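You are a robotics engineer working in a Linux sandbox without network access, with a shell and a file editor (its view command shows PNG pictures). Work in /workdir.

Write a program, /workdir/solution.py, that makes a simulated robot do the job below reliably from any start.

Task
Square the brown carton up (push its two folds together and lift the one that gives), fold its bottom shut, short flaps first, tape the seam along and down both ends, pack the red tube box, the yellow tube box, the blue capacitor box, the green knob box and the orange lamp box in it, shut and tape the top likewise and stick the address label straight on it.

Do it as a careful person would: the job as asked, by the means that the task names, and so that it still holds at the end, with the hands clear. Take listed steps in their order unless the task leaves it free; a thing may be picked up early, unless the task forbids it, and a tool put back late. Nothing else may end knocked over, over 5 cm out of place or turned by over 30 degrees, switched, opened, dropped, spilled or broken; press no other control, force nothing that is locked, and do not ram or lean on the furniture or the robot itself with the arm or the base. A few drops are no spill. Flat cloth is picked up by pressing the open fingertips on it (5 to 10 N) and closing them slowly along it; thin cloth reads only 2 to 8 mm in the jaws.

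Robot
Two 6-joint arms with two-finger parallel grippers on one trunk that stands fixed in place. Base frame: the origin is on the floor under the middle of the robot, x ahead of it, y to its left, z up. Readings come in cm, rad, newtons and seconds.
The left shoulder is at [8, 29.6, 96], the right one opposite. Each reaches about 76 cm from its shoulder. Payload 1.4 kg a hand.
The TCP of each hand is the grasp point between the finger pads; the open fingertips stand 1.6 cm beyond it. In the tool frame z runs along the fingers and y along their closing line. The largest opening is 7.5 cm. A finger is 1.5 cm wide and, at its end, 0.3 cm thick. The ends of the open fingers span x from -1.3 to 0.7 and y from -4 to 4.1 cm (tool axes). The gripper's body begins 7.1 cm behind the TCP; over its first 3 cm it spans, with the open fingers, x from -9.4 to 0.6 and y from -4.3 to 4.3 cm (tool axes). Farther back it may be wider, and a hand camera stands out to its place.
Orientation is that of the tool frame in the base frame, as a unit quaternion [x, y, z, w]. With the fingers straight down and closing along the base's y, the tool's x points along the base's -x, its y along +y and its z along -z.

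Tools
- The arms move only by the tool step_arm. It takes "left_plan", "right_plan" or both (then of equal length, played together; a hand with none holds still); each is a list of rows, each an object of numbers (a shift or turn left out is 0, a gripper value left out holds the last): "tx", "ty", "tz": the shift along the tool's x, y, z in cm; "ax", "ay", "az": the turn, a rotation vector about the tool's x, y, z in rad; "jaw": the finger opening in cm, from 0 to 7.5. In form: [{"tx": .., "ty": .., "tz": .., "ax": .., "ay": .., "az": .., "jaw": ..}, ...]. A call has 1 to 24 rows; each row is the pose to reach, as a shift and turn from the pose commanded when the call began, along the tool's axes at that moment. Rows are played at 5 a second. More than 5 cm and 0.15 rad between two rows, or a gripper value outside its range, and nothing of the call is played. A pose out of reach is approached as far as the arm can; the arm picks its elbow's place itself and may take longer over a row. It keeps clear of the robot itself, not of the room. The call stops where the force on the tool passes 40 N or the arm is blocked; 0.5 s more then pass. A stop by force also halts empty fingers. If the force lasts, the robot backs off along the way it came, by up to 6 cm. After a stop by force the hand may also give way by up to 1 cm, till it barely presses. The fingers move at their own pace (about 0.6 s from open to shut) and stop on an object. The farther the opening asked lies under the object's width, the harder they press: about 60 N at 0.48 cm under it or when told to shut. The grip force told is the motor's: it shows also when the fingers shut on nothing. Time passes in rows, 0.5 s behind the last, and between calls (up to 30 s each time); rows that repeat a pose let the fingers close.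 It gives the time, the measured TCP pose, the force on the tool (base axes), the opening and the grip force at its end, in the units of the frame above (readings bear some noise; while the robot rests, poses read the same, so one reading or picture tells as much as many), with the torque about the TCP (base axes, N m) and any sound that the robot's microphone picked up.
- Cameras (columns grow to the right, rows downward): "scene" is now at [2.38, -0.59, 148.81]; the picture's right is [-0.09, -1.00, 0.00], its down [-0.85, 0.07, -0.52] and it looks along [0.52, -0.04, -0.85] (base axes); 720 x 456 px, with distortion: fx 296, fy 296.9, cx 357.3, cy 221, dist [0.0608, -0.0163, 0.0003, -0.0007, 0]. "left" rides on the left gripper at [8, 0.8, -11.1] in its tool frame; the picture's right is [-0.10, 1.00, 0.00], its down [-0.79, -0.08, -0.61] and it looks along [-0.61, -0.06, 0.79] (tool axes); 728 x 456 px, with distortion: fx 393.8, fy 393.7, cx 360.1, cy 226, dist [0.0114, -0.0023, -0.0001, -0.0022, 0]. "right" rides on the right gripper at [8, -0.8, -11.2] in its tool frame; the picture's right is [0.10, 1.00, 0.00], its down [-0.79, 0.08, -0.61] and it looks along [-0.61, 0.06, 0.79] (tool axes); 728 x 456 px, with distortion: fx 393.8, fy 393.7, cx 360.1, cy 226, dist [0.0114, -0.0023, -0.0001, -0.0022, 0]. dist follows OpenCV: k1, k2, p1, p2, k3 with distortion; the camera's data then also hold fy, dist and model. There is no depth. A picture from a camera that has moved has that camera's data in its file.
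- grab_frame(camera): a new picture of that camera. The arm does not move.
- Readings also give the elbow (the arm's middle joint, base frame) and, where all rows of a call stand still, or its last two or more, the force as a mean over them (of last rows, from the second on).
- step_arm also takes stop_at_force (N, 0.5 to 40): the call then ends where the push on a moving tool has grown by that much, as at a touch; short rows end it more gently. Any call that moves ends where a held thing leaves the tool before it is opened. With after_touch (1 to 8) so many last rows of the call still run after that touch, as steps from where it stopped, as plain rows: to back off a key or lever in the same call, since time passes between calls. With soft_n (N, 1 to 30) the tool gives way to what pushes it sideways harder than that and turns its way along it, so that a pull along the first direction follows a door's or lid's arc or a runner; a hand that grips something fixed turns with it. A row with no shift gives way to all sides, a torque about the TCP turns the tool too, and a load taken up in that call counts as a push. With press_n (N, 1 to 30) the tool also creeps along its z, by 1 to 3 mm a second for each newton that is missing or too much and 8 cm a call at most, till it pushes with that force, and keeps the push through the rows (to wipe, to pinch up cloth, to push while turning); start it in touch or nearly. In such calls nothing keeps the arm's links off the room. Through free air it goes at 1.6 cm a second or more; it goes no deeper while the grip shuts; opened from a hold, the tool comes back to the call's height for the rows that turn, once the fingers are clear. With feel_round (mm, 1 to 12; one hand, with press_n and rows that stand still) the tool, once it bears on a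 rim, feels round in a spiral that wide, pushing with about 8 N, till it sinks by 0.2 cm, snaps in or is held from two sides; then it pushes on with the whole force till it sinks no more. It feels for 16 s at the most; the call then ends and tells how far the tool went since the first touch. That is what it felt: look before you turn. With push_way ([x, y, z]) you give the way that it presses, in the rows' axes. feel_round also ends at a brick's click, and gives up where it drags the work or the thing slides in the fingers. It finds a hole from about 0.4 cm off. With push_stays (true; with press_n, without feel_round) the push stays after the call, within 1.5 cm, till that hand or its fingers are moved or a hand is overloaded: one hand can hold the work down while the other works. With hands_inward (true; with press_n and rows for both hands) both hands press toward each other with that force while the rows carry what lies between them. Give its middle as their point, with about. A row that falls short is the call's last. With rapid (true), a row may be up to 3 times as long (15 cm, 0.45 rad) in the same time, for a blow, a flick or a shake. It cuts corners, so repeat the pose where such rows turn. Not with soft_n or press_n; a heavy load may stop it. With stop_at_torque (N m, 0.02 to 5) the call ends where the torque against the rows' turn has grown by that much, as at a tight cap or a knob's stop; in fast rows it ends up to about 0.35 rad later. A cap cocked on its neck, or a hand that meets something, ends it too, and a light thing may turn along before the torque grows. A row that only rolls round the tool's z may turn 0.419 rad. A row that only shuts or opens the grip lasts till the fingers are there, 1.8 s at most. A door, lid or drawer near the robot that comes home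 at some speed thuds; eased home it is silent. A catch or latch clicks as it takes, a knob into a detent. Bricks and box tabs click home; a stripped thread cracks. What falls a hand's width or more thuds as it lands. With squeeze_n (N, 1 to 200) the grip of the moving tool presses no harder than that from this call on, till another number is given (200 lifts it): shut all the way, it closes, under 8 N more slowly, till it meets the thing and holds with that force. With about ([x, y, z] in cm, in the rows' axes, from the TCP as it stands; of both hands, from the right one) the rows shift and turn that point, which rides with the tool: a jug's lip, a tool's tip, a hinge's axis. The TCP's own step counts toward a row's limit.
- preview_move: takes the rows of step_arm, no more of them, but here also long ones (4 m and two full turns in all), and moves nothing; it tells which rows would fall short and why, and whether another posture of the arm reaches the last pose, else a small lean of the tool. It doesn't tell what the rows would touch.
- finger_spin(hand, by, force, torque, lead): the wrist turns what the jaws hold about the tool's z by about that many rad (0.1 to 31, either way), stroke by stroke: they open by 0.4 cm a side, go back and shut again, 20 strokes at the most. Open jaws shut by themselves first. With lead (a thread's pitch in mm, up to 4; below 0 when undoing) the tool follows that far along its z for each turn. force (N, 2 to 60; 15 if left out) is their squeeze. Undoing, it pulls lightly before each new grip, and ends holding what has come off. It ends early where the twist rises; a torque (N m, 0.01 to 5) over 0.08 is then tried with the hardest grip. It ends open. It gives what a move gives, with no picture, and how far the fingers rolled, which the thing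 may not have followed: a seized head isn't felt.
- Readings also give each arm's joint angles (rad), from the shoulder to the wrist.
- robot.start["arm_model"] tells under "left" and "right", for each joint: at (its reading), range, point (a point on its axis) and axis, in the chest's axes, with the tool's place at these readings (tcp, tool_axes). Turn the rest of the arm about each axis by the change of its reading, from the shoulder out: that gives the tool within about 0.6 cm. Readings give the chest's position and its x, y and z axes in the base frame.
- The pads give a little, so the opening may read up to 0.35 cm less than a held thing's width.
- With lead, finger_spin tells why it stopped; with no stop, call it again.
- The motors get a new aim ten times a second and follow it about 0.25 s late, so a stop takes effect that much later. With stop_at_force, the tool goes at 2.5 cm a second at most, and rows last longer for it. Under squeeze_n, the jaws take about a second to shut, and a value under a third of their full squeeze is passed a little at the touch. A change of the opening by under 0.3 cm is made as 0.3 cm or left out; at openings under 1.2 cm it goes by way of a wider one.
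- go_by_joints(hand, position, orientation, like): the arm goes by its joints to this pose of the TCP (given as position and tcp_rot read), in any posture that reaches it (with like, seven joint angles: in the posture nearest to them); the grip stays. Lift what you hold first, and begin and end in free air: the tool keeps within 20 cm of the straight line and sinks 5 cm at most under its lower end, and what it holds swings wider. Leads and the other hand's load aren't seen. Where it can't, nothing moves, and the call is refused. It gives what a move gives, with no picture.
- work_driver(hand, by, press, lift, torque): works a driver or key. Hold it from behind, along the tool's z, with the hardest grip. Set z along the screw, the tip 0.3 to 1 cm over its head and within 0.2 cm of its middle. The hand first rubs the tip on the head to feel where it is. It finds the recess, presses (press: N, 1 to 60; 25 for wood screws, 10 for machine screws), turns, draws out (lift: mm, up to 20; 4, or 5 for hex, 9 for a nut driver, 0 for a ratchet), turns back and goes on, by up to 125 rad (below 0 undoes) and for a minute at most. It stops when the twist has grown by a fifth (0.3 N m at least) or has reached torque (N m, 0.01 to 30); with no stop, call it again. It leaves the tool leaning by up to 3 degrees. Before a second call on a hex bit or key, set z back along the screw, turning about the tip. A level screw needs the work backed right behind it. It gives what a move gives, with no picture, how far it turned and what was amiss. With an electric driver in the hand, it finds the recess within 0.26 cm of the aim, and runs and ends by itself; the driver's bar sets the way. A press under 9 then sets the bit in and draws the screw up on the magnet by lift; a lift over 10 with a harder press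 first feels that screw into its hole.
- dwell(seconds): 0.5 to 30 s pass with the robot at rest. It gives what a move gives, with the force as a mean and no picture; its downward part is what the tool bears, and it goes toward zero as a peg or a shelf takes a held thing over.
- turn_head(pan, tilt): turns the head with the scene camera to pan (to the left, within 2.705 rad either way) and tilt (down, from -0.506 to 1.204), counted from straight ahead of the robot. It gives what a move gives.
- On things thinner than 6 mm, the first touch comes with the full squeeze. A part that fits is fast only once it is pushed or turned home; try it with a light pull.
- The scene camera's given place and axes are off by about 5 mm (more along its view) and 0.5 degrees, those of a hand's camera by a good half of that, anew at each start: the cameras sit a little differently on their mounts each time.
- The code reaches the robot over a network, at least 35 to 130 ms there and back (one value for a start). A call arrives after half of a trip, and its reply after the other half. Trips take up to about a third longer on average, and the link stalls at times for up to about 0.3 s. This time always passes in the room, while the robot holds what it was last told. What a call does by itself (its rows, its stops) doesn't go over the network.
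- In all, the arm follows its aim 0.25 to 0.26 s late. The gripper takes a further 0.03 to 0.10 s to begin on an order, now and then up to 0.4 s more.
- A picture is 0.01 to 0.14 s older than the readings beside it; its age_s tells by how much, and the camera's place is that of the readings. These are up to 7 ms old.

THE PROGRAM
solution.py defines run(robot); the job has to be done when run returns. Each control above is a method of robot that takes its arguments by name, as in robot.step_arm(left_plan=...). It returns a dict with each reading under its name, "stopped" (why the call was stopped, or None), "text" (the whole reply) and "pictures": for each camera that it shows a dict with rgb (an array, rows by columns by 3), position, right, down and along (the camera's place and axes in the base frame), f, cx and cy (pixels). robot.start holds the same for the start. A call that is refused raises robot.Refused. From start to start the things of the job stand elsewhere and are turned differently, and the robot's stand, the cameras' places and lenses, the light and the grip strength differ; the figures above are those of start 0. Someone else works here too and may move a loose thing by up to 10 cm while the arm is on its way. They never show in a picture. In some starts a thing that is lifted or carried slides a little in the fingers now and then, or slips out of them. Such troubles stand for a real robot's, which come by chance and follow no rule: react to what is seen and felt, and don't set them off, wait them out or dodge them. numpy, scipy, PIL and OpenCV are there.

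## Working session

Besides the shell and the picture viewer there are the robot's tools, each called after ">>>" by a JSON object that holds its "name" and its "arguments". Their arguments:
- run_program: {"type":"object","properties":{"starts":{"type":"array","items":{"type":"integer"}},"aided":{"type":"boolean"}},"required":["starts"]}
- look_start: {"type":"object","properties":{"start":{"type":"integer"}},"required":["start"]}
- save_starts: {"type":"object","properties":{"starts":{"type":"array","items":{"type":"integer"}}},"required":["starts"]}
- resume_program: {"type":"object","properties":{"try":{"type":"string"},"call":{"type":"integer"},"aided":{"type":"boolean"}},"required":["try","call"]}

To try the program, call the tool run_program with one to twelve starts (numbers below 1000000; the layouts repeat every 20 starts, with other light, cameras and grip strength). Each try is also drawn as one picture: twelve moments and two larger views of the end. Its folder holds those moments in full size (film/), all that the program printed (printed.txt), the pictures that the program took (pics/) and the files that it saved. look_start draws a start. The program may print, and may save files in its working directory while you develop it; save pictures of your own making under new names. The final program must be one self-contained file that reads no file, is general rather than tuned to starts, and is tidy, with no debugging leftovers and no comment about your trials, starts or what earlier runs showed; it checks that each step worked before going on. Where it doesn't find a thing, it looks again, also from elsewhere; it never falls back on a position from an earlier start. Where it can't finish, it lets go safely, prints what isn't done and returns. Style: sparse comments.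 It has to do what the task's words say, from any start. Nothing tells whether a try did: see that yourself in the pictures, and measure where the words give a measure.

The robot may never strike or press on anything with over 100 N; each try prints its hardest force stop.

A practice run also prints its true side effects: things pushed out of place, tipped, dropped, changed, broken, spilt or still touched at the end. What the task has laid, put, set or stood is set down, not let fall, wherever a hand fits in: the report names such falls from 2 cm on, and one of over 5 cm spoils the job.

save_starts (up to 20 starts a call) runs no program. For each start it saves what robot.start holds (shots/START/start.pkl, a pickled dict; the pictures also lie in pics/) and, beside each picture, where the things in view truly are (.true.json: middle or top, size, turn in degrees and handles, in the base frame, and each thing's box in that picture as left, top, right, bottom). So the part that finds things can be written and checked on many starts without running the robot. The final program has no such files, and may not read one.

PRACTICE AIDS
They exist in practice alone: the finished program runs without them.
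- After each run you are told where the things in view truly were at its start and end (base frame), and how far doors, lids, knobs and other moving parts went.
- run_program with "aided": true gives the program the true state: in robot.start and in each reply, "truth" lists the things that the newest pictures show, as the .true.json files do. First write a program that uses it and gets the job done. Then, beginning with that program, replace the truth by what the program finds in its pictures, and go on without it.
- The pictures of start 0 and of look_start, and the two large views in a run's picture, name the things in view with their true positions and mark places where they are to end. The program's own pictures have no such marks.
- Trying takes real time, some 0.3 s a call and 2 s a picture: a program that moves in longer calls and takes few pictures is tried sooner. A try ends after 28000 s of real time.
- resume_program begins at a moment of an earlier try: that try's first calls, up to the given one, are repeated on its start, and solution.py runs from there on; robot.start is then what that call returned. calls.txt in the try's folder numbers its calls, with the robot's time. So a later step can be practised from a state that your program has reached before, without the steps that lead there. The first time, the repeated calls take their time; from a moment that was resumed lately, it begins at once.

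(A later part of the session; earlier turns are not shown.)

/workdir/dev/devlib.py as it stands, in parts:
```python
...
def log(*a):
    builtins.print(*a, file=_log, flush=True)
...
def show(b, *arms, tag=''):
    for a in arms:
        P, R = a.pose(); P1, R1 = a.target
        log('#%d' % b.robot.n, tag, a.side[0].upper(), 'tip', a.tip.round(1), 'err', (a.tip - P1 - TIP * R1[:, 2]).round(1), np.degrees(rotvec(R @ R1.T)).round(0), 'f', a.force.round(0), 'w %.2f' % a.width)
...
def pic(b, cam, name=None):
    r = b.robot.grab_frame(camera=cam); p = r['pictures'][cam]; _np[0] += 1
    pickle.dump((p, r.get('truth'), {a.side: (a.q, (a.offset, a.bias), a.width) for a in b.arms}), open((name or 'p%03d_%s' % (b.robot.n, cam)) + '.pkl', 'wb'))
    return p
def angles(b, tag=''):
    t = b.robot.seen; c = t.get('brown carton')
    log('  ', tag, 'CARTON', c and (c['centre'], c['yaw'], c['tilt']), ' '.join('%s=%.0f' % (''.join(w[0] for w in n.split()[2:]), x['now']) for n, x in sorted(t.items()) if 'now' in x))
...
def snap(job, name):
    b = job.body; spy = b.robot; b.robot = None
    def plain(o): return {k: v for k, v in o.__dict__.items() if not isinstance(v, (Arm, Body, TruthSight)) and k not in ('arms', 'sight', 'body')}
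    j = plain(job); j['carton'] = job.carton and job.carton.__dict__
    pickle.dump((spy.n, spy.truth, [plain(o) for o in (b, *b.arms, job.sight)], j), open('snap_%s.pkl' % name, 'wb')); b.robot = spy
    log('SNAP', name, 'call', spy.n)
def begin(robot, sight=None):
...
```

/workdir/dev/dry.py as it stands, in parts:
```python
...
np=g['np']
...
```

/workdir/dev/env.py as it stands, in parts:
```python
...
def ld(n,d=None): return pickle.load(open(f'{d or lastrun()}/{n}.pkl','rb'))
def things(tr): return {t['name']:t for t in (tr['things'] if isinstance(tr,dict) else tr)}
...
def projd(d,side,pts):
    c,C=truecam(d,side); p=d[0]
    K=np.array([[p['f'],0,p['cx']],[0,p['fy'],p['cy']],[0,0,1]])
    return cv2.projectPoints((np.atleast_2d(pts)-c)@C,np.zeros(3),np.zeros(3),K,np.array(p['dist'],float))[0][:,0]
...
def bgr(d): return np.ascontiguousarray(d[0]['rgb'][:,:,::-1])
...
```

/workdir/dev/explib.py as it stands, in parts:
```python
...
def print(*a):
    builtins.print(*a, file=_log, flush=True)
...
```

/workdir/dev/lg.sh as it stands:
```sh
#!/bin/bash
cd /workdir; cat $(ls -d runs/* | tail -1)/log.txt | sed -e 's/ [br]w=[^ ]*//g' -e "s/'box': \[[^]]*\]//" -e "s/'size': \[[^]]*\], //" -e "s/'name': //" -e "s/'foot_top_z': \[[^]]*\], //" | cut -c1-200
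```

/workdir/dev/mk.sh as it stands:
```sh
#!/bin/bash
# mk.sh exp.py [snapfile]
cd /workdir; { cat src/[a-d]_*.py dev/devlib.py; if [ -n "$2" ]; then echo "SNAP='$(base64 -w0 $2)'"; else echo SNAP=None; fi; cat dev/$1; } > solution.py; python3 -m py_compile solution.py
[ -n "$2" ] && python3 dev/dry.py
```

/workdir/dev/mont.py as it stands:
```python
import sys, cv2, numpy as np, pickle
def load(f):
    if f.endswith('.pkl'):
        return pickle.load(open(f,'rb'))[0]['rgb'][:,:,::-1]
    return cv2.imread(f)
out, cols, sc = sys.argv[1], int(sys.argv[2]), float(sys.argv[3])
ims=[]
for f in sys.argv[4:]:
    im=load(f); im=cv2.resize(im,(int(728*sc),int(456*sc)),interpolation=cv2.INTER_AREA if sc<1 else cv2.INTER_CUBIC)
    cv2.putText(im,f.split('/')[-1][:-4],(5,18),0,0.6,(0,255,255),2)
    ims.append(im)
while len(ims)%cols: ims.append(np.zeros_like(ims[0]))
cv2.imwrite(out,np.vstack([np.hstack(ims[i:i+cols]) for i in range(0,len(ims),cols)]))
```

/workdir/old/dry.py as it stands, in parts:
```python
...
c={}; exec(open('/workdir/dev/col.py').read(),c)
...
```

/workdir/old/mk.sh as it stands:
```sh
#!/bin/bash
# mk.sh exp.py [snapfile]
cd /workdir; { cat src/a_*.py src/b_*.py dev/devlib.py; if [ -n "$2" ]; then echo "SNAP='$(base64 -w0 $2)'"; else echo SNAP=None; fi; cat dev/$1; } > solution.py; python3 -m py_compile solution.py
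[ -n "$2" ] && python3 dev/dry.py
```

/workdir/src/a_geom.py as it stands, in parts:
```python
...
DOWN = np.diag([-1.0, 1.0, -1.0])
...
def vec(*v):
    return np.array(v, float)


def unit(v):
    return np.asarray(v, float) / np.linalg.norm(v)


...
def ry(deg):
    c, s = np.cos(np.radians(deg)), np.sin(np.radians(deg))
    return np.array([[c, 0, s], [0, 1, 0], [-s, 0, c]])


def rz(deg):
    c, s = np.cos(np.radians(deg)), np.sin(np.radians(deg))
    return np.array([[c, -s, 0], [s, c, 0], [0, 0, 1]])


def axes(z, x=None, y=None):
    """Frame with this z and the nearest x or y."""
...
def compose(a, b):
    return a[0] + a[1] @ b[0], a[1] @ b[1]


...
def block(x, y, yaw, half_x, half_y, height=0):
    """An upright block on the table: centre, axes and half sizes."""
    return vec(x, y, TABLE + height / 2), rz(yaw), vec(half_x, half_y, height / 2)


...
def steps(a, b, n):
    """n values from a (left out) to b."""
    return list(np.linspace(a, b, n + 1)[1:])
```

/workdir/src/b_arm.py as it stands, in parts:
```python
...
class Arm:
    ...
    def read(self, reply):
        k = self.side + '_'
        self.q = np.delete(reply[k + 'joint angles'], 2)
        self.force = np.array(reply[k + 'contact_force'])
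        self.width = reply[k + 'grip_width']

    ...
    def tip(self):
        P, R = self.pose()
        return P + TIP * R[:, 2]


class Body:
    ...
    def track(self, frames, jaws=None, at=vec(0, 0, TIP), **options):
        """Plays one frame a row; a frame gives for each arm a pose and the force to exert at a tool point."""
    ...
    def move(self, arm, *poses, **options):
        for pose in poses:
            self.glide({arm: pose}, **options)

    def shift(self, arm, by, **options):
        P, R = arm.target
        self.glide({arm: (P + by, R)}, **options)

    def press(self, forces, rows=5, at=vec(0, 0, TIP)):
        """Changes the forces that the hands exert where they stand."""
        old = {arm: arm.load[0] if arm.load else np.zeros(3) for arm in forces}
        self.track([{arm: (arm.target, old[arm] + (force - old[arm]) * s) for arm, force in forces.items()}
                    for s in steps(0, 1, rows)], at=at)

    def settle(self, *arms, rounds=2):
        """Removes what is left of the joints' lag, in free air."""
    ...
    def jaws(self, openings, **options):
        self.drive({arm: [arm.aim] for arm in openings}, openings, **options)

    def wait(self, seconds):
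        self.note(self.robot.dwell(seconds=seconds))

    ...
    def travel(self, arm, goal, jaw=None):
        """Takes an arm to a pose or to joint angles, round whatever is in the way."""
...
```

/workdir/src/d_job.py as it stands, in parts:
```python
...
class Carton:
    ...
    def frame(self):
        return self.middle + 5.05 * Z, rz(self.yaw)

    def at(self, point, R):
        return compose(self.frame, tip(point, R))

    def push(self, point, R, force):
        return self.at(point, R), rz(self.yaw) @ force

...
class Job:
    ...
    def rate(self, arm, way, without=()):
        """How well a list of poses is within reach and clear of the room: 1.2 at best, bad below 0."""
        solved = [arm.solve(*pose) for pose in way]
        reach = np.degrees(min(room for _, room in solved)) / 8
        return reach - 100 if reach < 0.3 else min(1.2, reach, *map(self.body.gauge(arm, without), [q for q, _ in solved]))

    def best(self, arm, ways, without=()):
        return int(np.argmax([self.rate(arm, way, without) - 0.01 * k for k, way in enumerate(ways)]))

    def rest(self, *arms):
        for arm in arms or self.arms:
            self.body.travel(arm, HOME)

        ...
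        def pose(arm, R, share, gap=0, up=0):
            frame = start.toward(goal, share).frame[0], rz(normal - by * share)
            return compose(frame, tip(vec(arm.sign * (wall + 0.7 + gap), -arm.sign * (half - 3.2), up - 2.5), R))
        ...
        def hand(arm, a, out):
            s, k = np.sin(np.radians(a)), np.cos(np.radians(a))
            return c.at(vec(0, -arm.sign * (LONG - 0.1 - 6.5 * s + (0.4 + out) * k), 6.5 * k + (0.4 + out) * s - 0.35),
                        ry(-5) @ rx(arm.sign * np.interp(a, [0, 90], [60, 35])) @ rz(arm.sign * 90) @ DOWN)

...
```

```bash
cd /workdir; cat dev/e12.py dev/e33.py dev/e41.py dev/scan.py
```

```text
def run(robot):
    b = begin(robot); L, R = b.arms
    b.robot.truth = b.extra['truth']
    O, W = cframe(b)
    A, C = O + W @ [0, 12, 0], O + W @ [0, -29, 0]
    RL, RR = rx(-35) @ ry(-10) @ DOWN, rx(38) @ ry(-10) @ DOWN
    b.swing({L: L.joints(*tip(A + [0, 1.5, 8], RL)), R: R.joints(*tip(C + [0, -1.5, 8], RR))})
    b.move(L, tip(A + [0, 1.5, 1.5], RL)); b.move(R, tip(C + [0, -1.5, 1.5], RR)); b.settle(L, R)
    for a in (L, R):
        b.shift(a, vec(0, 0, -2), speed=0.4); show(b, a, tag='down')
    zl, zr = L.tip[2], R.tip[2]
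    b.move(L, tip([A[0], A[1] + 0.2, zl - 0.3], RL), speed=0.4)
    b.move(R, tip([C[0], C[1] - 1.5, zr + 0.6], RR), speed=0.4); b.settle(R)
    b.move(R, tip([C[0], C[1] + 0.3, zr + 0.6], RR), speed=0.4); show(b, L, R)
    ramp(b, {L: [0, -6, -6], R: [0, 6, 0]}); show(b, L, R, tag='6N')
    c0 = R.tip
    b.shift(R, vec(0, 0, 2), speed=0.4)
    ramp(b, {L: [0, -14, -8], R: [0, 14, 0]}); show(b, L, R)
    def arc(t0, t1):
        aims = {L: [], R: []}
        for t in np.arange(t0 + 2.5, t1 + 0.1, 2.5):
            F = np.interp(t, [8, 30], [14, 6]); s, c = np.sin(np.radians(t)), np.cos(np.radians(t))
            P = c0 + [0, 17 * (1 - c), 17 * s - 0.6]
            u = unit(A - P) * [0, 1, 1]
            R.load = (u * F, vec(0, 0, TIP)); L.load = (vec(0, -u[1] * F, -4), vec(0, 0, TIP))
            aims[R].append(R.command(R.joints(*tip(P, RR))))
            aims[L].append(L.command(L.joints(*tip(A + [0, 0.2, zl - 74.3], RL))))
        b.drive(aims); show(b, L, R, tag='arc%d' % t1); pic(b, 'scene', 's%d' % t1); angles(b)
    arc(7.5, 85)
    def arc2(t0, t1, F=4):
        aims = []
        for t in np.linspace(t0, t1, int(abs(t1 - t0) / 3) + 1)[1:]:
            s, c = np.sin(np.radians(t)), np.cos(np.radians(t))
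            R.load = (vec(0, F * 0.25 * (t < 120), -F), vec(0, 0, TIP))
            aims.append(R.command(R.joints(*tip(c0 + [0, 17 * (1 - c), 17 * s - 0.6], RR))))
        b.drive({R: aims}); show(b, R, tag='arc%d' % t1); pic(b, 'scene', 's%d' % t1); angles(b)
    ramp(b, {L: [0, -2, -4], R: [0, 2.5, -8]}); show(b, L, R)
    ramp(b, {L: [0, 0, 0]}); L.load = None
    b.shift(L, vec(0, 3, 4), speed=0.7); pic(b, 'scene', 's85'); angles(b); b.shift(L, vec(-5, 15, 18))
    snap(b, 'sq90', truth=b.robot.truth, c0=c0)
    arc2(85, 110, 8); arc2(110, 130, 6); arc2(130, 150, 4)
    ramp(b, {R: [0, 0, 0]}); arc2(150, 130, 0); arc2(130, 110, 0); arc2(110, 90, 0); arc2(90, 70, 0); arc2(70, 50, 0)
    R.load = None
    b.shift(R, vec(0, -5, 3), speed=0.6); pic(b, 'scene', 'b0'); angles(b)
    snap(b, 'free', truth=b.robot.truth)
def hand(a, az, be, ro): return rz(a.sign * az) @ ry(-be) @ rz(a.sign * ro) @ DOWN
RO = vec(14.15, -5.05, 0)
gp, gr = vec(-4.2, -1.7, -0.5), ry(-20) @ rz(180) @ DOWN
def gframe(tilt, yaw):
    t = rz(yaw) @ X
    return turn(np.radians(tilt) * np.cross(Z, t)) @ np.column_stack([-Z, -t, np.cross(Z, t)])
def gpose(c, tilt, yaw):
    Rg = gframe(tilt, yaw)
    return c + Rg @ (gp - RO), Rg @ gr
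def run(robot):
    b = begin(robot); L, R = b.arms
    O, W = vec(41, -3.1, 92.65), rz(20)
    G0, GR = vec(53.4, -43.3, 76.9), rz(10)
    g1, r1 = vec(-6.3, -1.7, 0), ry(-20) @ DOWN
    P, Q = G0 + GR @ g1, GR @ r1
    b.swing({R: R.joints(P - 8 * Q[:, 2], Q)}, {R: 5.5}); pic(b, 'right', 'g0')
    b.move(R, (P, Q), speed=1); b.jaw(R, 0)
    R.weight = (vec(0, 0, 4), r1.T @ (vec(3, 0, 0) - g1)); R.load = None
    G1, GR1 = vec(50, -43, 76.9), rz(65)
    b.move(R, (P + 6 * Z, Q), (G1 + GR1 @ g1 + 6 * Z, GR1 @ r1), (G1 + GR1 @ g1, GR1 @ r1), speed=1.5); R.weight = None
    b.shift(R, vec(0, 0, -0.2)); b.jaw(R, 5.5); b.shift(R, vec(0, 0, 9))
    P, Q = G1 + GR1 @ gp, GR1 @ gr
    b.swing({R: R.joints(P + 8 * Z, Q)}); pic(b, 'right', 'g1'); g = b.robot.seen.get('red tape gun', dict(centre=G1, yaw=65)); log(g)
    P, Q = g['centre'] + rz(g['yaw']) @ gp, rz(g['yaw']) @ gr
    b.move(R, (P + 4 * Z, Q), speed=1); b.settle(R); b.move(R, (P, Q), speed=1); b.jaw(R, 0); show(b, R)
    R.weight = (vec(0, 0, 4), gr.T @ (vec(3, 0, 0) - gp))
    b.shift(R, vec(0, 0, 7), speed=1.5); b.shift(R, vec(-8, 0, 16))
    b.swing({R: R.joints(*gpose(O + W @ vec(0, -19, -4), 0, 110))}); b.settle(R, rounds=3); show(b, R)
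    pic(b, 'right', 'g3'); log(b.robot.seen.get('red tape gun')); cstate(b, 'ready', 's3'); pic(b, 'left')
    P, Q = R.pose(); log('expected centre', P + Q @ gr.T @ -gp)
    snap(b, 'gun', truth=b.robot.truth)
def run(robot):
    job, b, L, R = begin(robot); room10(b); job.bench = vec(41, 0); job.table = 30, 49.3, -54.5; job.unpacked = list(BOXES)
    park = vec(51, -47, 76.9), rz(65)
    for n in BOXES: job.find(n)
    job.take_gun(TAPING_GRIP); job.lay_gun(park); b.room['gun'] = block(51, -47, 65, 15.5, 6.3, 5.8)
    job.unpacked.remove('orange'); job.make_room(job.work_zones()); job.rest(); job.look()
    job.stand_upright()
    for name, x, level in (('red', -2.4, 0), ('yellow', 3, 0), ('blue', -2.5, 4), ('orange', 0.5, 0)):
        if name == 'orange': job.rest(L)
        job.pack(name, x, level)
    job.rest(); job.look(); snap(job, 'packed'); b.room.pop('gun')
    job.bend_short_flaps(125, 102); job.rest(); job.look()
    job.slide(Carton('upright', 39.5, -3, 19)); job.rest(); job.look(); snap(job, 'tshort')
    job.shut(); cstate(b); snap(job, 'tshut')
    job.take_gun(TAPING_GRIP)
    log(job.strip()); show(b, R); cstate(b)
    job.lay_gun(park); job.rest(); job.look(); snap(job, 'ttaped')
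"""offline: run job methods on a mock body, report IK margins and clearances"""
import glob,pickle,sys,traceback
for f in sorted(glob.glob('/workdir/src/[abd]_*.py')): exec(compile(open(f).read(),f,'exec'))
np.set_printoptions(precision=2, suppress=True, linewidth=170)
class Mock:
    start=pickle.load(open('/workdir/shots/10/start.pkl','rb'))
    def __getattr__(s,k): return lambda **kw:{'stopped':None}
REC=[]
def _where():
    f=sys._getframe(2)
    while f and (not f.f_code.co_filename.endswith('d_job.py') or f.f_code.co_name in ('fold','roll','hold')): f=f.f_back
    return '%s:%d'%(f.f_code.co_name,f.f_lineno) if f else '?'
def _joints(s,P,R):
    q,room=s.solve(P,R); j=np.argmin(np.minimum(q-LIMITS[:,0],LIMITS[:,1]-q))+1
    REC.append((np.degrees(room),s.side[0],j,_where())); return q
def _drive(s,aims,jaws=None,**o):
    for a,w in (jaws or {}).items(): a.width=w
    for a in aims: a.q=a.goal.copy(); a.aim=aims[a][-1]
Arm.joints=_joints; Body.drive=_drive; Body.settle=lambda *a,**k:None; Body.route=lambda s,a,g:[g]
class Blind:
    def gun_grip(s,g): return g
    def carton(s,c): return c
def mock():
    b=Body(Mock()); REC.clear()
    for a in b.arms: a.q=HOME.copy(); a.rest()
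    return Job(b,Blind())
def worst(side=None):
    m=min(r for r in REC if side in (None,r[1])); return '%4.0f %s q%d %-12s'%m
```

```bash
cd /workdir; python3 dev/mont.py tmp/m.png 2 1.0 runs/056_start10/f1.pkl runs/056_start10/f2.pkl runs/056_start10/f3.pkl runs/056_start10/f4.pkl; cat tmp/o1.py
```

```text
import pickle,numpy as np,cv2,sys
def ortho(p,z=74,x0=5,x1=95,y0=-65,y1=65,k=3):
    xs=np.arange(x1,x0,-1/k); ys=np.arange(y1,y0,-1/k); Xg,Yg=np.meshgrid(xs,ys,indexing='ij')
    P=np.stack([Xg,Yg,np.full_like(Xg,z)],-1).reshape(-1,3); C=np.column_stack([p['right'],p['down'],p['along']])
    v=(P-p['position'])@C; K=np.array([[p['f'],0,p['cx']],[0,p['fy'],p['cy']],[0,0,1]])
    uv=cv2.projectPoints(v,np.zeros(3),np.zeros(3),K,np.array(p['dist'],float))[0].reshape(*Xg.shape,2).astype(np.float32)
    return cv2.remap(np.ascontiguousarray(p['rgb'][:,:,::-1]),uv[...,0],uv[...,1],cv2.INTER_LINEAR)
ims=[]
for s in range(20):
    st=pickle.load(open(f'shots/{s}/start.pkl','rb')); im=ortho(st['pictures']['scene'])
    for x in range(20,91,10): cv2.line(im,(0,(95-x)*3),(6,(95-x)*3),(0,255,0),1)
    for y in range(-60,61,10): cv2.line(im,((65-y)*3,264),((65-y)*3,270),(0,255,0) if y else (0,0,255),1)
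    cv2.putText(im,str(s),(10,16),0,0.55,(0,255,255),2); ims.append(im)
cv2.imwrite('tmp/m.png',np.vstack([np.hstack(ims[i:i+4]) for i in range(0,20,4)]))
```

View /workdir/tmp/m.png

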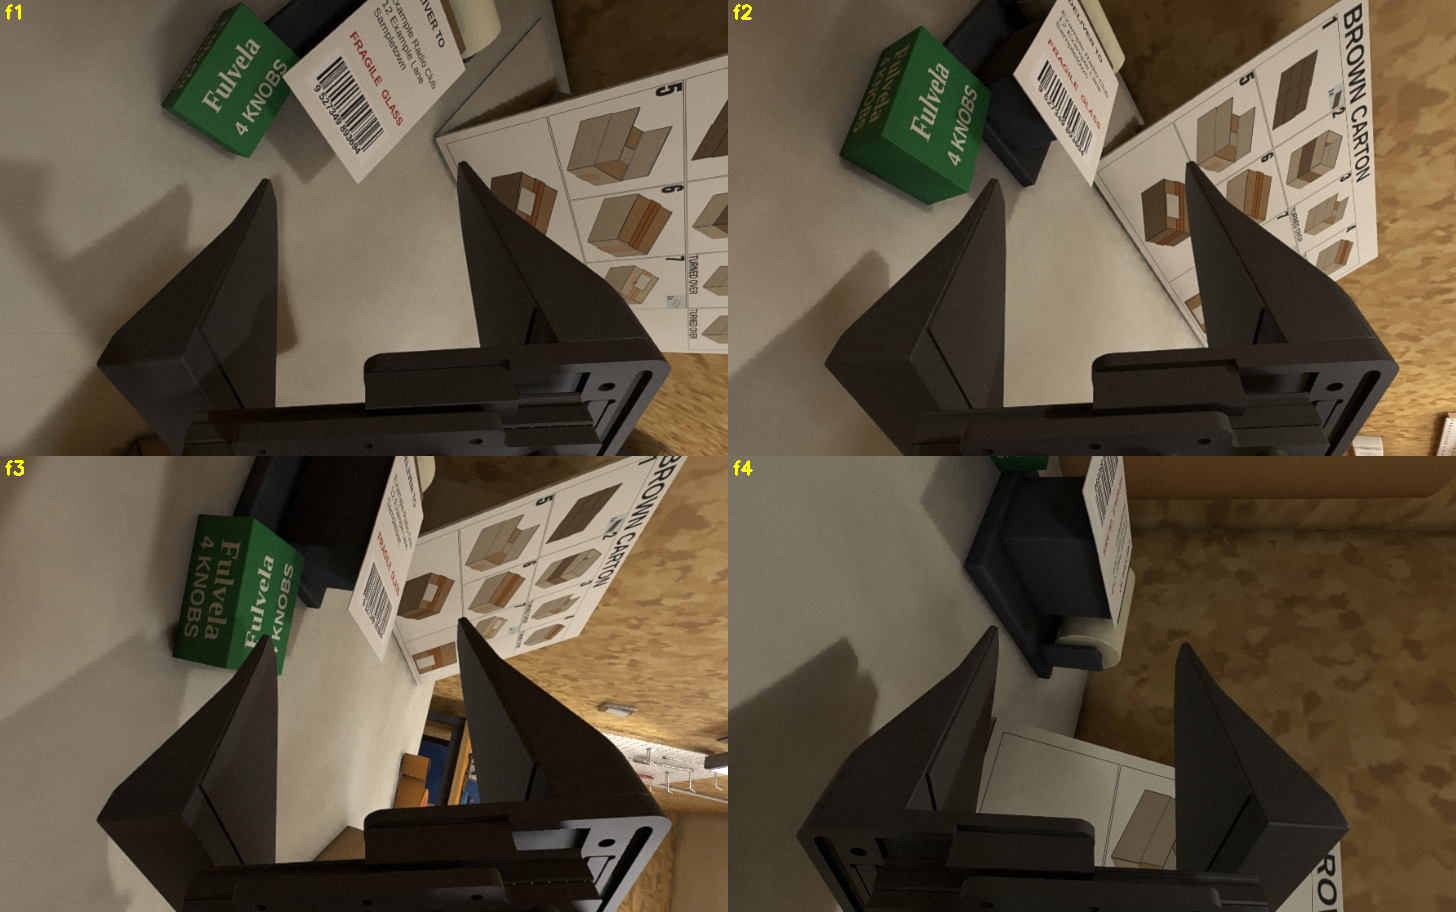

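```bash
cd /workdir; cat > tmp/v1.py <<'E'
exec(open('dev/env.py').read())
def ortho(d,side,O,A,B,ra,rb,s=30):
    a=np.arange(ra[0],ra[1],1/s); b=np.arange(rb[1],rb[0],-1/s)
    G=np.array(O)+a[None,:,None]*np.array(A)+b[:,None,None]*np.array(B)
    uv=projd(d,side,G.reshape(-1,3)).reshape(len(b),len(a),2).astype(np.float32)
    im=cv2.remap(bgr(d),uv[...,0],uv[...,1],cv2.INTER_CUBIC)
    im=(255*(im/255.)**0.5).astype(np.uint8)
    for x in range(int(ra[0]),int(ra[1])):
        for y in range(int(rb[0]),int(rb[1])+1):
            cv2.circle(im,(int((x-ra[0])*s),int((rb[1]-y)*s)),3 if x%5==0 and y%5==0 else 1,(255,255,0),-1)
    return im
d='runs/056_start10'
ims=[ortho(ld('f4',d),'right',(0,17,0),X,Z,(58,84),(72,86)),ortho(ld('f3',d),'left',(0,24.6,0),X,Z,(58,84),(72,86)),
ortho(ld('f1',d),'left',(0,0,81.5),X,Y,(58,84),(14,28)),ortho(ld('f4',d),'right',(0,0,74.5),X,Y,(58,84),(12,26))]
cv2.imwrite('tmp/m.png',np.vstack([np.hstack(ims[:2]),np.hstack(ims[2:])]))
for n in ('f1','f4'): print(things(ld(n,d)[1]).get('address label'),[k for k in things(ld(n,d)[1])])
E
python3 tmp/v1.py
```

```text
{'name': 'address label', 'centre': [68.5, 20.8, 81.5], 'size': [7.6, 11.4, 0.0], 'yaw': -90.0, 'tilt': 0, 'foot_top_z': [81.4, 81.6]} ['brown carton', 'green knob box', 'address label', 'label feeder', 'roll of packing paper', 'brown carton back wall', 'brown carton back top flap', 'brown carton right top flap', 'red tape gun', 'brown carton right wall', 'brown carton left wall', 'brown carton left top flap', 'brown carton front top flap', 'leaflet']
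{'name': 'address label', 'centre': [68.5, 20.8, 81.5], 'size': [7.6, 11.4, 0.0], 'yaw': -90.0, 'tilt': 0, 'foot_top_z': [81.4, 81.6]} ['brown carton', 'green knob box', 'address label', 'label feeder', 'brown carton back wall', 'brown carton back top flap', 'leaflet', 'brown carton right top flap', 'brown carton right wall', 'brown carton left top flap', 'roll of packing paper', 'brown carton front top flap']
```

View /workdir/tmp/m.png

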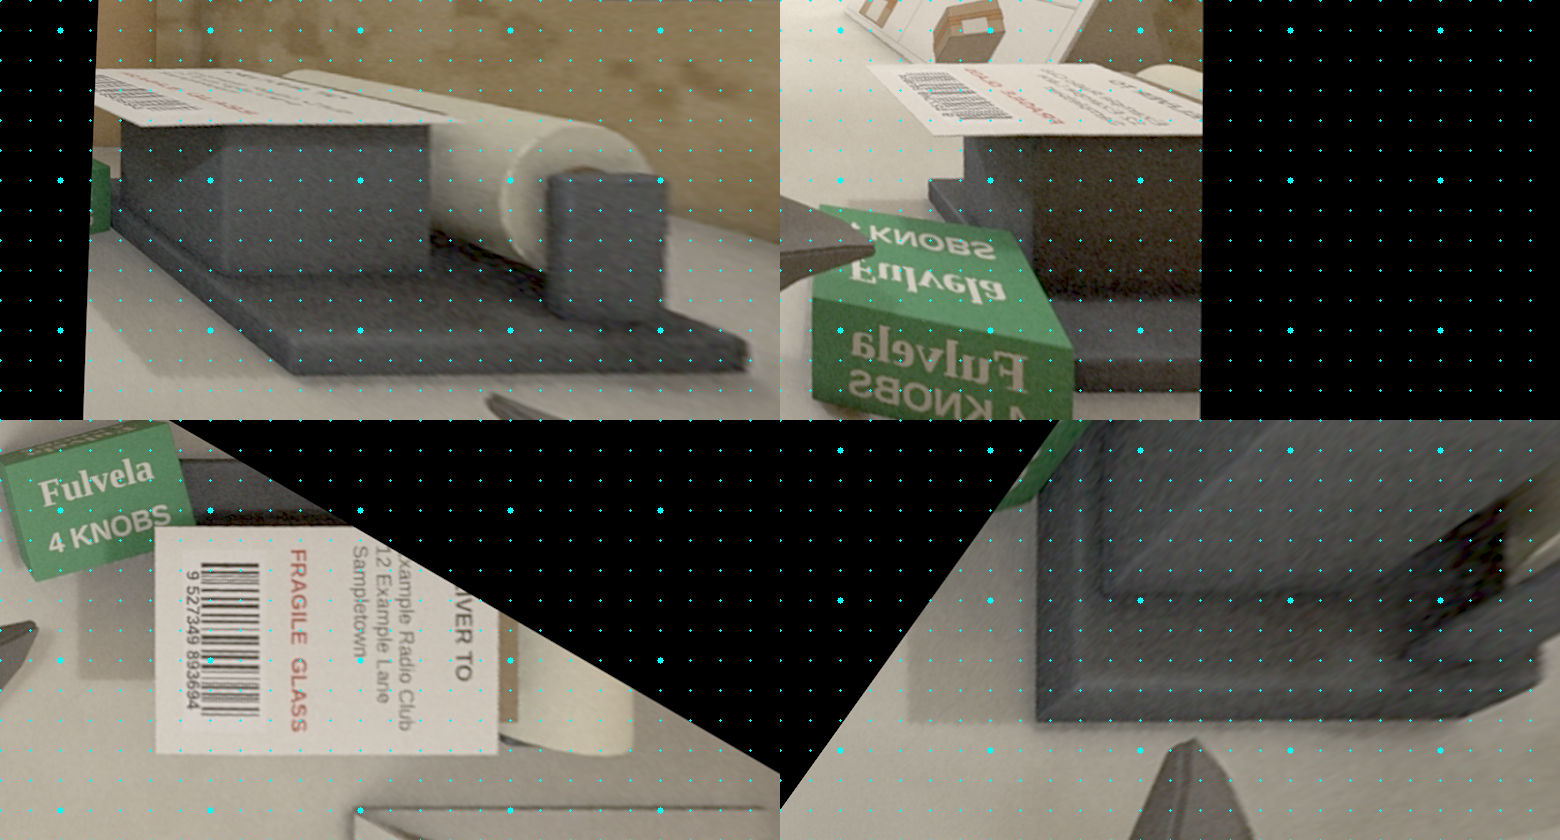

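```bash
cd /workdir
cat > dev/e43.py <<'E'
def lab(b, tag, cam='left'):
    pic(b, cam, tag); t = b.robot.seen.get('address label'); log(tag, t and {k: v for k, v in t.items() if k not in ('box', 'name')})
    if t:
        P, R = b.left.pose(); log('     in tool', R.T @ (np.array(t['centre']) - P))
def run(robot):
    job, b, L, R = begin(robot); c = job.carton
    label = vec(68.5, 20.8, 81.5), rz(0)
    b.room['feeder'] = block(74, 20.8, 0, 7.8, 5.3, 7.5)
    grips = [tip(vec(-3.7, 0, 0), ry(tilt - 90) @ rz(roll) @ DOWN) for tilt in (25, 30, 35) for roll in (90, -90)]
    ways = [[compose(label, (P - d * X, Q)) for d in (5, 0)] for P, Q in grips]
    log([round(job.rate(L, w, ['feeder']), 2) for w in ways])
    k = job.best(L, ways, ['feeder']); w = ways[k]; log(k)
    b.travel(L, w[0], jaw=3.5); b.settle(L); lab(b, 'l0')
    b.move(L, w[1], speed=0.7); b.settle(L); lab(b, 'l1'); show(b, L)
    b.jaws({L: 0}, squeeze_n=200); lab(b, 'l2'); show(b, L)
    b.shift(L, vec(0, 0, 2), speed=0.4); lab(b, 'l3'); show(b, L)
    b.shift(L, vec(-1, 0, 3), speed=0.5); lab(b, 'l4'); show(b, L)
    b.shift(L, vec(-3, 0, 4), speed=0.7); lab(b, 'l5'); show(b, L)
    b.shift(L, vec(-6, 0, 4), speed=1); lab(b, 'l6'); show(b, L); lab(b, 'l7', 'scene')
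    snap(job, 'peeled')
E
bash dev/mk.sh e43.py runs/056_start10/snap_x.pkl; cat tmp/log.txt | head
```

```text
NEAR 0.9 feeder left run:897 b.move(L, w[1], speed=0.7); b.settle(L); lab(b, 'l
NEAR 0.9 feeder left run:898 b.jaws({L: 0}, squeeze_n=200); lab(b, 'l2'); show(
rows 75 0 s
[np.float64(0.4), np.float64(0.87), np.float64(0.72), np.float64(0.99), np.float64(0.92), np.float64(1.14)]
5
l0 None
l1 None
l2 None
l3 None
l4 None
l5 None
l6 None
l7 None
```

```bash
cd /workdir; sed -i 's/k = job.best(L, ways, \[.feeder.\]);/k = 1;/' dev/e43.py; bash dev/mk.sh e43.py runs/056_start10/snap_x.pkl
```

```text
NEAR 1.1 feeder left run:897 b.move(L, w[1], speed=0.7); b.settle(L); lab(b, 'l
NEAR 1.2 green left run:897 b.move(L, w[1], speed=0.7); b.settle(L); lab(b, 'l
NEAR 0.9 feeder left run:898 b.jaws({L: 0}, squeeze_n=200); lab(b, 'l2'); show(
rows 80 0 s
```

>>> {"name": "resume_program", "arguments": {"try": "056_start10", "call": 590, "aided": true}}

```text
start 10: the program ran to its end; ended at 1274 s after 21 calls; force stops 0; side effects: order label is still touched; blue capacitor box was let fall 2 cm into its place; picture: runs/057_start10/film.png
truly, at the start (base frame, cm): brown carton middle [49.0, -0.7, 74.2], turned -90.0 degrees; red tube box middle [36.5, 17.1, 76.0], turned -71.0 degrees; brown carton inside top [44.5, -0.7, 82.8], turned -90.0 degrees; yellow tube box middle [49.8, 18.7, 76.0], turned -156.0 degrees; blue capacitor box middle [56.7, 34.2, 75.5], turned 75.0 degrees; green knob box middle [59.4, 24.4, 75.6], turned -100.0 degrees; orange lamp box middle [38.5, -36.7, 75.5], turned -170.0 degrees; address label middle [68.5, 20.8, 81.5], turned -90.0 degrees; brown carton back bottom flap middle [39.6, -17.7,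 75.2], turned to 0.0 degrees (shut 90.0, open 0.0); brown carton front bottom flap middle [39.6, -0.7, 74.2], turned to 0.0 degrees (shut 90.0, open 0.0); brown carton left bottom flap middle [40.0, 2.8, 74.9], turned to 0.0 degrees (shut 90.0, open 0.0); brown carton back wall middle [49.0, -17.7, 75.2], turned to 178.0 degrees (shut 90.0, open 0.0); brown carton left wall middle [49.0, 2.8, 74.9], turned to 2.0 degrees (shut 90.0, open 0.0); brown carton back top flap middle [58.4, -17.7, 75.2], turned to 0.0 degrees (shut 90.0, open 0.0); brown carton left top flap middle [58.0, 2.8, 74.9], turned to 0.0 degrees (shut 90.0, open 0.0); brown carton front top flap middle [58.4, -0.7, 74.2], turned to 0.0 degrees (shut 90.0, open 0.0)
truly, at the end (base frame, cm): brown carton middle [29.8, -6.1, 79.2], turned 106.0 degrees; red tube box middle [40.7, 36.9, 76.0], turned -86.0 degrees; green knob box middle [62.4, 24.6, 75.6], turned -75.0 degrees; address label middle [57.7, 21.2, 92.1], turned -89.0 degrees; brown carton right top flap middle [36.0, 4.2, 83.9], turned to 90.0 degrees (shut 90.0, open 0.0); label feeder middle [73.5, 20.7, 77.7], turned -90.0 degrees; brown carton right wall middle [34.7, 8.3, 79.2], turned to 88.0 degrees (shut 90.0, open 0.0); brown carton back top flap middle [42.1, -2.0, 84.3], turned to 90.2 degrees (shut 90.0, open 0.0); brown carton back wall middle [46.3, -0.8, 79.2], turned to 92.0 degrees (shut 90.0, open 0.0); roll of packing paper middle [74.0, 38.8, 89.0], turned -90.0 degrees; red tape gun middle [50.4, -46.1, 76.9], turned 65.0 degrees; brown carton left wall middle [41.4, -15.1, 79.2], turned to 88.0 degrees (shut 90.0, open 0.0); brown carton front top flap middle [33.9, -4.9, 84.3], turned to 90.3 degrees (shut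 90.0, open 0.0); brown carton left top flap middle [40.1, -11.0, 83.9], turned to 90.0 degrees (shut 90.0, open 0.0)
truly, parts that move: brown carton back bottom flap turns from 90 (shut) to 0 (open) degrees: 0 at the start, -3.2 to 90.3 on the way, 90 at the end; brown carton front bottom flap turns from 90 (shut) to 0 (open) degrees: 0 at the start, -2.9 to 90.3 on the way, 90 at the end; brown carton left bottom flap turns from 90 (shut) to 0 (open) degrees: 0 at the start, 0 to 133.3 on the way, 89.7 at the end; brown carton back wall turns from 90 (shut) to 0 (open) degrees: 178 at the start, 45 to 178 on the way, 92 at the end; brown carton left wall turns from 90 (shut) to 0 (open) degrees: 2 at the start, 2 to 135 on the way, 88 at the end; brown carton back top flap turns from 90 (shut) to 0 (open) degrees: 0 at the start, -0.7 to 90.3 on the way, 90.2 at the end; brown carton left top flap turns from 90 (shut) to 0 (open) degrees: 0 at the start, -1.1 to 105.2 on the way, 90 at the end; brown carton front top flap turns from 90 (shut) to 0 (open) degrees: 0 at the start, -4.8 to 90.3 on the way, 90.3 at the end
```

```bash
cd /workdir; bash dev/lg.sh; d=$(ls -d runs/* | tail -1); python3 dev/mont.py tmp/m.png 3 0.7 $d/l[0-7].pkl
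```

```text
[np.float64(0.4), np.float64(0.87), np.float64(0.72), np.float64(0.99), np.float64(0.92), np.float64(1.14)]
1
l0 {'centre': [68.5, 20.8, 81.5], 'yaw': -90.0, 'tilt': 0, 'foot_top_z': [81.4, 81.6]}
     in tool [0.1  3.48 9.42]
l1 {'centre': [68.5, 20.8, 81.5], 'yaw': -90.0, 'tilt': 0, 'foot_top_z': [81.4, 81.6]}
     in tool [0.07 1.76 4.92]
#600  L tip [64.7 20.7 81.3] err [-0.1 -0.1 -0.2] [-0.  0.  0.] f [-7.  2.  4.] w 3.40
l2 {'centre': [68.8, 20.7, 82.3], 'yaw': -90.0, 'tilt': 0, 'foot_top_z': [81.5, 83.1]}
     in tool [0.11 1.69 4.9 ]
#602  L tip [65.1 20.6 82.1] err [ 0.3 -0.2  0.6] [-0. -1. -0.] f [-7.  1.  4.] w 0.04
l3 {'centre': [68.5, 20.8, 82.5], 'yaw': -90.0, 'tilt': 5, 'foot_top_z': [81.5, 83.6]}
     in tool [0.05 1.58 5.02]
#604  L tip [64.7 20.8 82.6] err [-0.1 -0.  -0.9] [-0.  1. -0.] f [ 6. -2. -6.] w 0.04
l4 {'centre': [67.0, 21.6, 84.2], 'yaw': -89.0, 'tilt': 30, 'foot_top_z': [81.5, 86.9]}
     in tool [ 0.38 -0.14  5.27]
#606  L tip [63.8 21.2 85.9] err [-0.   0.4 -0.6] [-0.  0.  1.] f [ 7. -1. -5.] w 0.04
l5 {'centre': [63.7, 21.5, 87.8], 'yaw': -89.0, 'tilt': 39, 'foot_top_z': [84.5, 91.1]}
     in tool [ 0.42 -0.93  5.2 ]
#608  L tip [60.8 21.  90.2] err [ 0.   0.2 -0.3] [-0.  0.  1.] f [ 8. -2. -3.] w 0.04
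l6 {'centre': [57.7, 21.2, 92.1], 'yaw': -89.0, 'tilt': 39, 'foot_top_z': [88.8, 95.4]}
     in tool [ 0.45 -0.95  5.17]
#610  L tip [54.9 20.7 94.5] err [ 0.1 -0.1 -0. ] [-0.  0.  1.] f [ 6. -3. -2.] w 0.04
l7 {'centre': [57.7, 21.2, 92.1], 'yaw': -89.0, 'tilt': 39, 'foot_top_z': [88.8, 95.4]}
     in tool [ 0.45 -0.95  5.17]
SNAP peeled call 611
```

View /workdir/tmp/m.png

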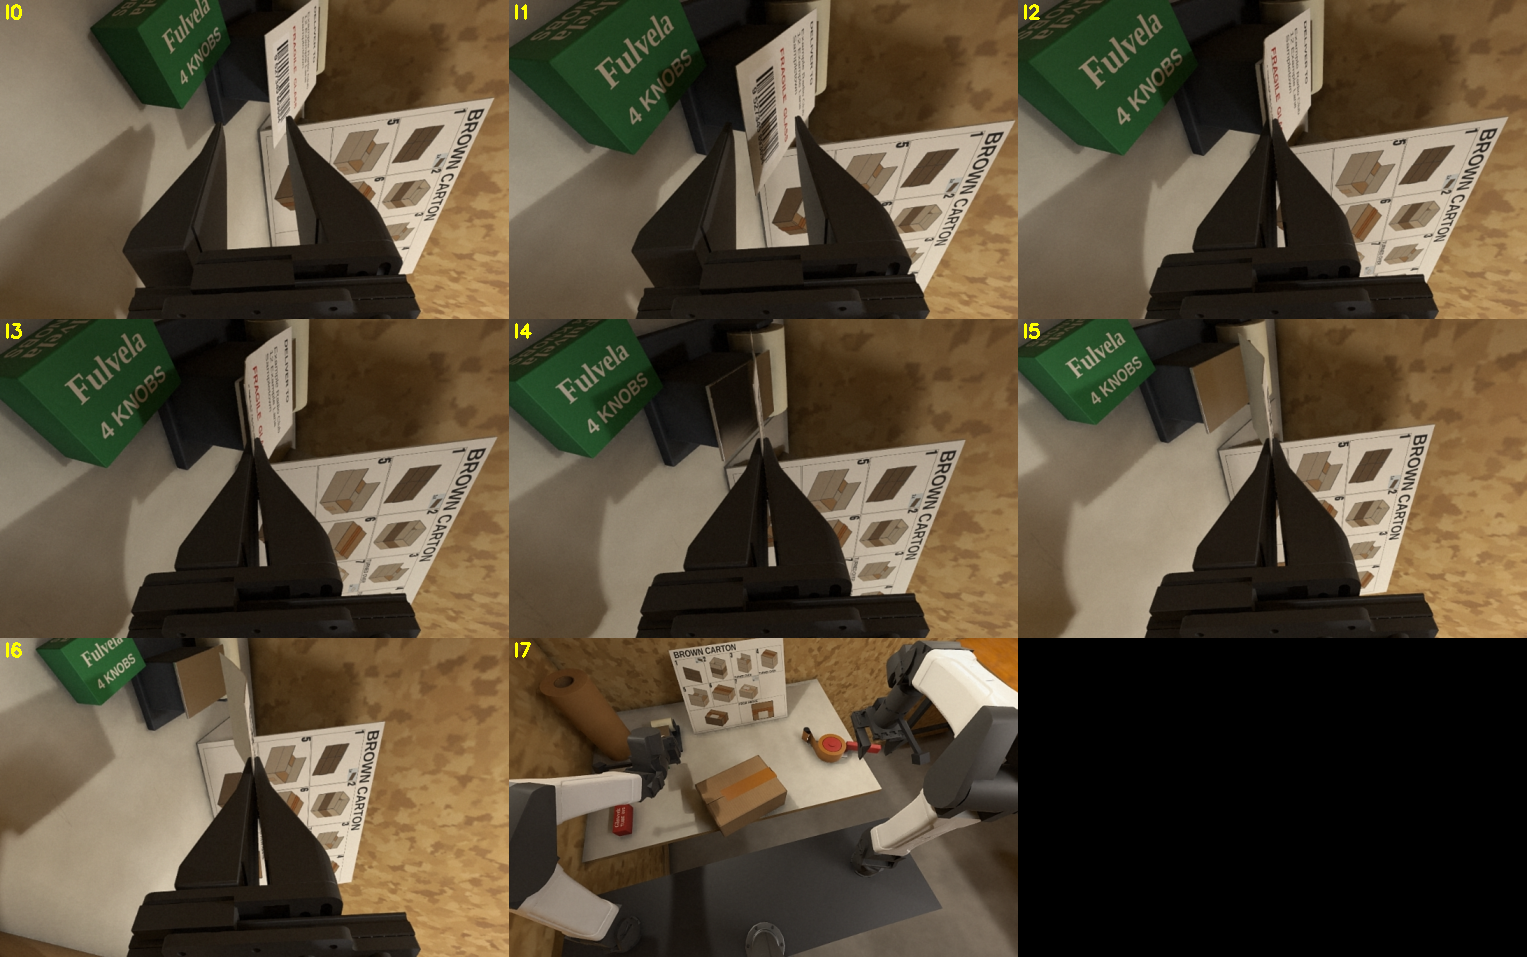

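```bash
cd /workdir; cat runs/055_start10/log.txt | cut -c1-170 | head -70; cat dev/tr.py; python3 dev/tr.py 'red tube box' runs/055_start10; python3 dev/tr.py 'red tube box' runs/056_start10
```

```text
    red [36.6, 27.8, 76.0] -92.0 0 True
    yellow [56.9, 22.3, 76.0] -165.0 0 True
    blue [56.7, 34.2, 75.5] 75.0 0 True
    green [62.1, 24.1, 75.6] -75.0 0 True
    orange [38.5, -36.7, 75.5] -170.0 0 True
    gun [49.9, -43.1, 76.9] 66.0 0 True
    gun [49.9, -43.1, 76.9] 66.0 0 True
    grip [-3.54 -1.71  0.17] 16.0 w 2.18
    grip [-3.83 -1.67 -0.03] 15.8 w 2.18
    red [36.6, 27.8, 76.0] -92.0 0 True
    red [36.6, 27.8, 76.0] -92.0 0 True
    yellow [56.9, 22.3, 76.0] -165.0 0 True
    yellow [56.9, 22.3, 76.0] -165.0 0 True
    CARTON ([50.7, 0.7, 87.6], 95.0, 90) bbf=90 bw=92 lbf=90 lw=88 rbf=90 rtf=-0 rw=88
   look inverted [42.1 -0.1 92.1] 5.0 expected [42.1 -0.1  5. ]
    CARTON ([41.0, -0.5, 91.5], 92.0, 180) fbf=90 lbf=90 ltf=0 lw=88 rbf=90 rtf=-0 rw=88
   look lying [41.  -0.5 91.5] 2.2906100426385194 expected [41.  0.  0.]
    CARTON ([31.2, -0.3, 79.2], 91.0, 90) ftf=0 lbf=90 ltf=0 lw=88 rbf=90 rtf=-0 rw=88
   look upright [39.8 -0.1 79.2] 1.0 expected [40.  0.  0.]
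    red [39.2, 42.2, 76.0] -91.0 0 True
    red [39.2, 42.2, 76.0] -91.0 0 True
    yellow [49.2, 39.4, 76.0] 1.0 0 True
    yellow [49.2, 39.4, 76.0] 1.0 0 True
    blue [56.7, 34.2, 75.5] 75.0 0 True
    blue [56.7, 34.2, 75.5] 75.0 0 True
    orange [38.5, -36.7, 75.5] -170.0 0 True
    orange [38.5, -36.7, 75.5] -170.0 0 True
    CARTON ([31.2, -0.3, 79.2], 91.0, 90) ftf=0 lbf=90 ltf=-0 lw=88 rbf=90 rtf=-0 rw=88
   look upright [39.8 -0.1 79.2] 1.0 expected [39.8 -0.1  1. ]
SNAP packed call 460
    CARTON ([31.2, -0.3, 79.2], 91.0, 90) ftf=0 ltf=58 rbf=90 rtf=66
   look upright [39.8 -0.1 79.2] 1.0 expected [39.8 -0.1  1. ]
    CARTON ([29.3, -6.5, 79.2], 107.0, 90) btf=1 ftf=0 lbf=90 ltf=58 rtf=66 rw=88
   look upright [37.6 -3.9 74.8] 17.0 expected [39.5 -3.  19. ]
SNAP tshort call 486
    CARTON ([29.3, -6.6, 79.2], 107.0, 90) btf=90 bw=92 ftf=90 ltf=90 rtf=90 rw=88
SNAP tshut call 513
    gun [51.3, -47.0, 76.9] 68.0 0 True
    gun [51.3, -47.0, 76.9] 68.0 0 True
    grip [-4.03 -1.77  0.13] 14.6 w 2.18
    grip [-4.08 -1.81 -0.55] 14.0 w 2.18
#534 heard: rip, snap, rip, rip
#535 heard: rip
#536 heard: rip, rip, rip, rip
#542 heard: rip, snap
True
#542  R tip [ 43.5 -15.9 114.7] err [0.  0.  0.2] [ 0. -1.  0.] f [ 1.  1. -9.] w 2.18
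    CARTON ([29.2, -6.6, 79.2], 107.0, 90) btf=90 ftf=90 ltf=90 rtf=90 rw=88
    grip [-4.31 -1.74 -0.08] 18.6 w 2.18
    CARTON ([29.2, -6.6, 79.2], 107.0, 90) btf=90 ftf=90 ltf=90 lw=88 rtf=90 rw=88
   look upright [37.4 -4.1 79.2] 17.0 expected [37.6 -3.9 17. ]
SNAP ttaped call 557
import sys,glob,pickle
d=sys.argv[2] if len(sys.argv)>2 else sorted(glob.glob('/workdir/runs/*'))[-1]
for f in sorted(glob.glob(d+'/p*.pkl')):
    t=pickle.load(open(f,'rb'))[1]; t=t['things'] if isinstance(t,dict) else t
    for x in t or []:
        if sys.argv[1] in x['name']: print(f.split('/')[-1],x['name'],x.get('centre'),x.get('yaw'),x.get('tilt'))
p281_scene.pkl red tube box [36.6, 27.8, 76.0] -92.0 0
p282_scene.pkl red tube box [36.6, 27.8, 76.0] -92.0 0
p283_scene.pkl red tube box [36.6, 27.8, 76.0] -92.0 0
p284_scene.pkl red tube box [36.6, 27.8, 76.0] -92.0 0
p285_scene.pkl red tube box [36.6, 27.8, 76.0] -92.0 0
p286_scene.pkl red tube box [36.6, 27.8, 76.0] -92.0 0
p289_right.pkl red tube box [36.6, 27.8, 76.0] -92.0 0
p296_right.pkl red tube box [36.6, 27.8, 76.0] -92.0 0
p298_right.pkl red tube box [36.6, 27.8, 76.0] -92.0 0
p306_scene.pkl red tube box [36.6, 27.8, 76.0] -92.0 0
p309_left.pkl red tube box [36.6, 27.8, 76.0] -92.0 0
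p323_scene.pkl red tube box [39.2, 42.2, 76.0] -91.0 0
p327_left.pkl red tube box [39.2, 42.2, 76.0] -91.0 0
p346_scene.pkl red tube box [39.2, 42.2, 76.0] -91.0 0
p361_scene.pkl red tube box [39.2, 42.2, 76.0] -91.0 0
p374_scene.pkl red tube box [39.2, 42.2, 76.0] -91.0 0
p375_scene.pkl red tube box [39.2, 42.2, 76.0] -91.0 0
p378_left.pkl red tube box [39.2, 42.2, 76.0] -91.0 0
p395_scene.pkl red tube box [38.0, -2.9, 76.7] -180.0 4
p399_left.pkl red tube box [38.0, -2.9, 76.7] -180.0 4
p416_scene.pkl red tube box [37.8, -2.8, 76.7] 179.0 4
p419_left.pkl red tube box [37.8, -2.8, 76.7] 179.0 4
p438_scene.pkl red tube box [37.8, -2.9, 76.7] 179.0 0
p441_right.pkl red tube box [37.8, -2.9, 76.7] 179.0 0
p460_scene.pkl red tube box [37.8, -2.9, 76.7] 179.0 0
p473_scene.pkl red tube box [37.8, -2.9, 76.7] 179.0 0
p486_scene.pkl red tube box [36.4, -7.2, 76.7] -165.0 0
```

```bash
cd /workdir
cat > dev/e44.py <<'E'
def lab(b, tag, cam='left'):
    pic(b, cam, tag); t = b.robot.seen.get('address label'); c = JOB.carton
    log(tag, t and ((rz(-c.yaw) @ (np.array(t['centre']) - c.frame[0])).round(2), t['yaw'], t['tilt'], t['foot_top_z']))
def view(job, arm, at, z, name, d=12):
    b = job.body; z = unit(z)
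    ways = []
    for k in (5, 0, -5):
        for a in range(0, 360, 30):
            R = axes(z, x=rz(a) @ X + k * Z); ways.append([(at - R @ vec(-5, 0, d), R)])
    P, R = ways[job.best(arm, ways)][0]
    b.travel(arm, (P, R), jaw=7); b.settle(arm); pic(b, arm.side, name)
def run(robot):
    global JOB
    job, b, L, R = begin(robot); c = job.carton; JOB = job
    view(job, R, vec(79, -23, 81), vec(1, 0.2, -0.6), 'card', 7); job.rest(R)
    Q = rz(-90) @ ry(25 - 90) @ rz(-90) @ DOWN
    x = -3.3
    def held(angle, up=0, back=0): return c.at(vec(x, -5.7 + back + 9.4 * np.cos(np.radians(angle)), 9.4 * np.sin(np.radians(angle)) + up), Q)
    L.held = np.array([[0, -1, 6, 4], [0, -2, 9, 4]])
    b.travel(L, held(37, 5)); b.settle(L); lab(b, 'l0'); L.held = L.held[:0]
    b.move(L, held(37, 1), speed=1); b.settle(L); lab(b, 'l1')
    b.move(L, held(37, 0), held(30), speed=0.4); lab(b, 'l2')
    b.move(L, held(20), held(10), held(5), speed=0.5); b.settle(L); lab(b, 'l3'); show(b, L)
    G = R.hand(70, 30)
    b.travel(R, c.at(vec(x, -4.5, 4), G), jaw=0); b.move(R, c.at(vec(x, -4.5, 0.3), G), speed=0.8); b.press({R: -8 * Z}); show(b, R)
    b.track([{R: c.push(vec(x, y, 0.2), G, -8 * Z)} for y in steps(-4.5, -0.5, 6)]); lab(b, 'l4')
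    b.move(L, held(5, 0.7), jaws={L: 1.5}); b.wait(0.5); lab(b, 'l5')
    b.move(L, held(5, 0.7, 4), speed=0.5); lab(b, 'l6'); show(b, L)
    b.move(L, held(5, 6, 9), speed=1.5); lab(b, 'l7')
    b.track([{R: c.push(vec(x, y, 0.2), G, -8 * Z)} for y in steps(-0.5, 5.5, 8)]); show(b, R)
    b.press({R: 0 * Z}); b.shift(R, 5 * Z); job.rest(); lab(b, 'l8', 'scene'); angles(b)
    view(job, R, c.at(vec(x, 0, 0), DOWN)[0], vec(0.5, 0.6, -1), 'l9', 9); job.rest(R)
    snap(job, 'label')
E
bash dev/mk.sh e44.py runs/057_start10/snap_peeled.pkl
```

```text
IK left run:912 b.move(L, held(5, 6, 9), speed=1.5); lab(b, 'l7') 4 q6 [30.  8. 92.]
rows 350 0 s
```

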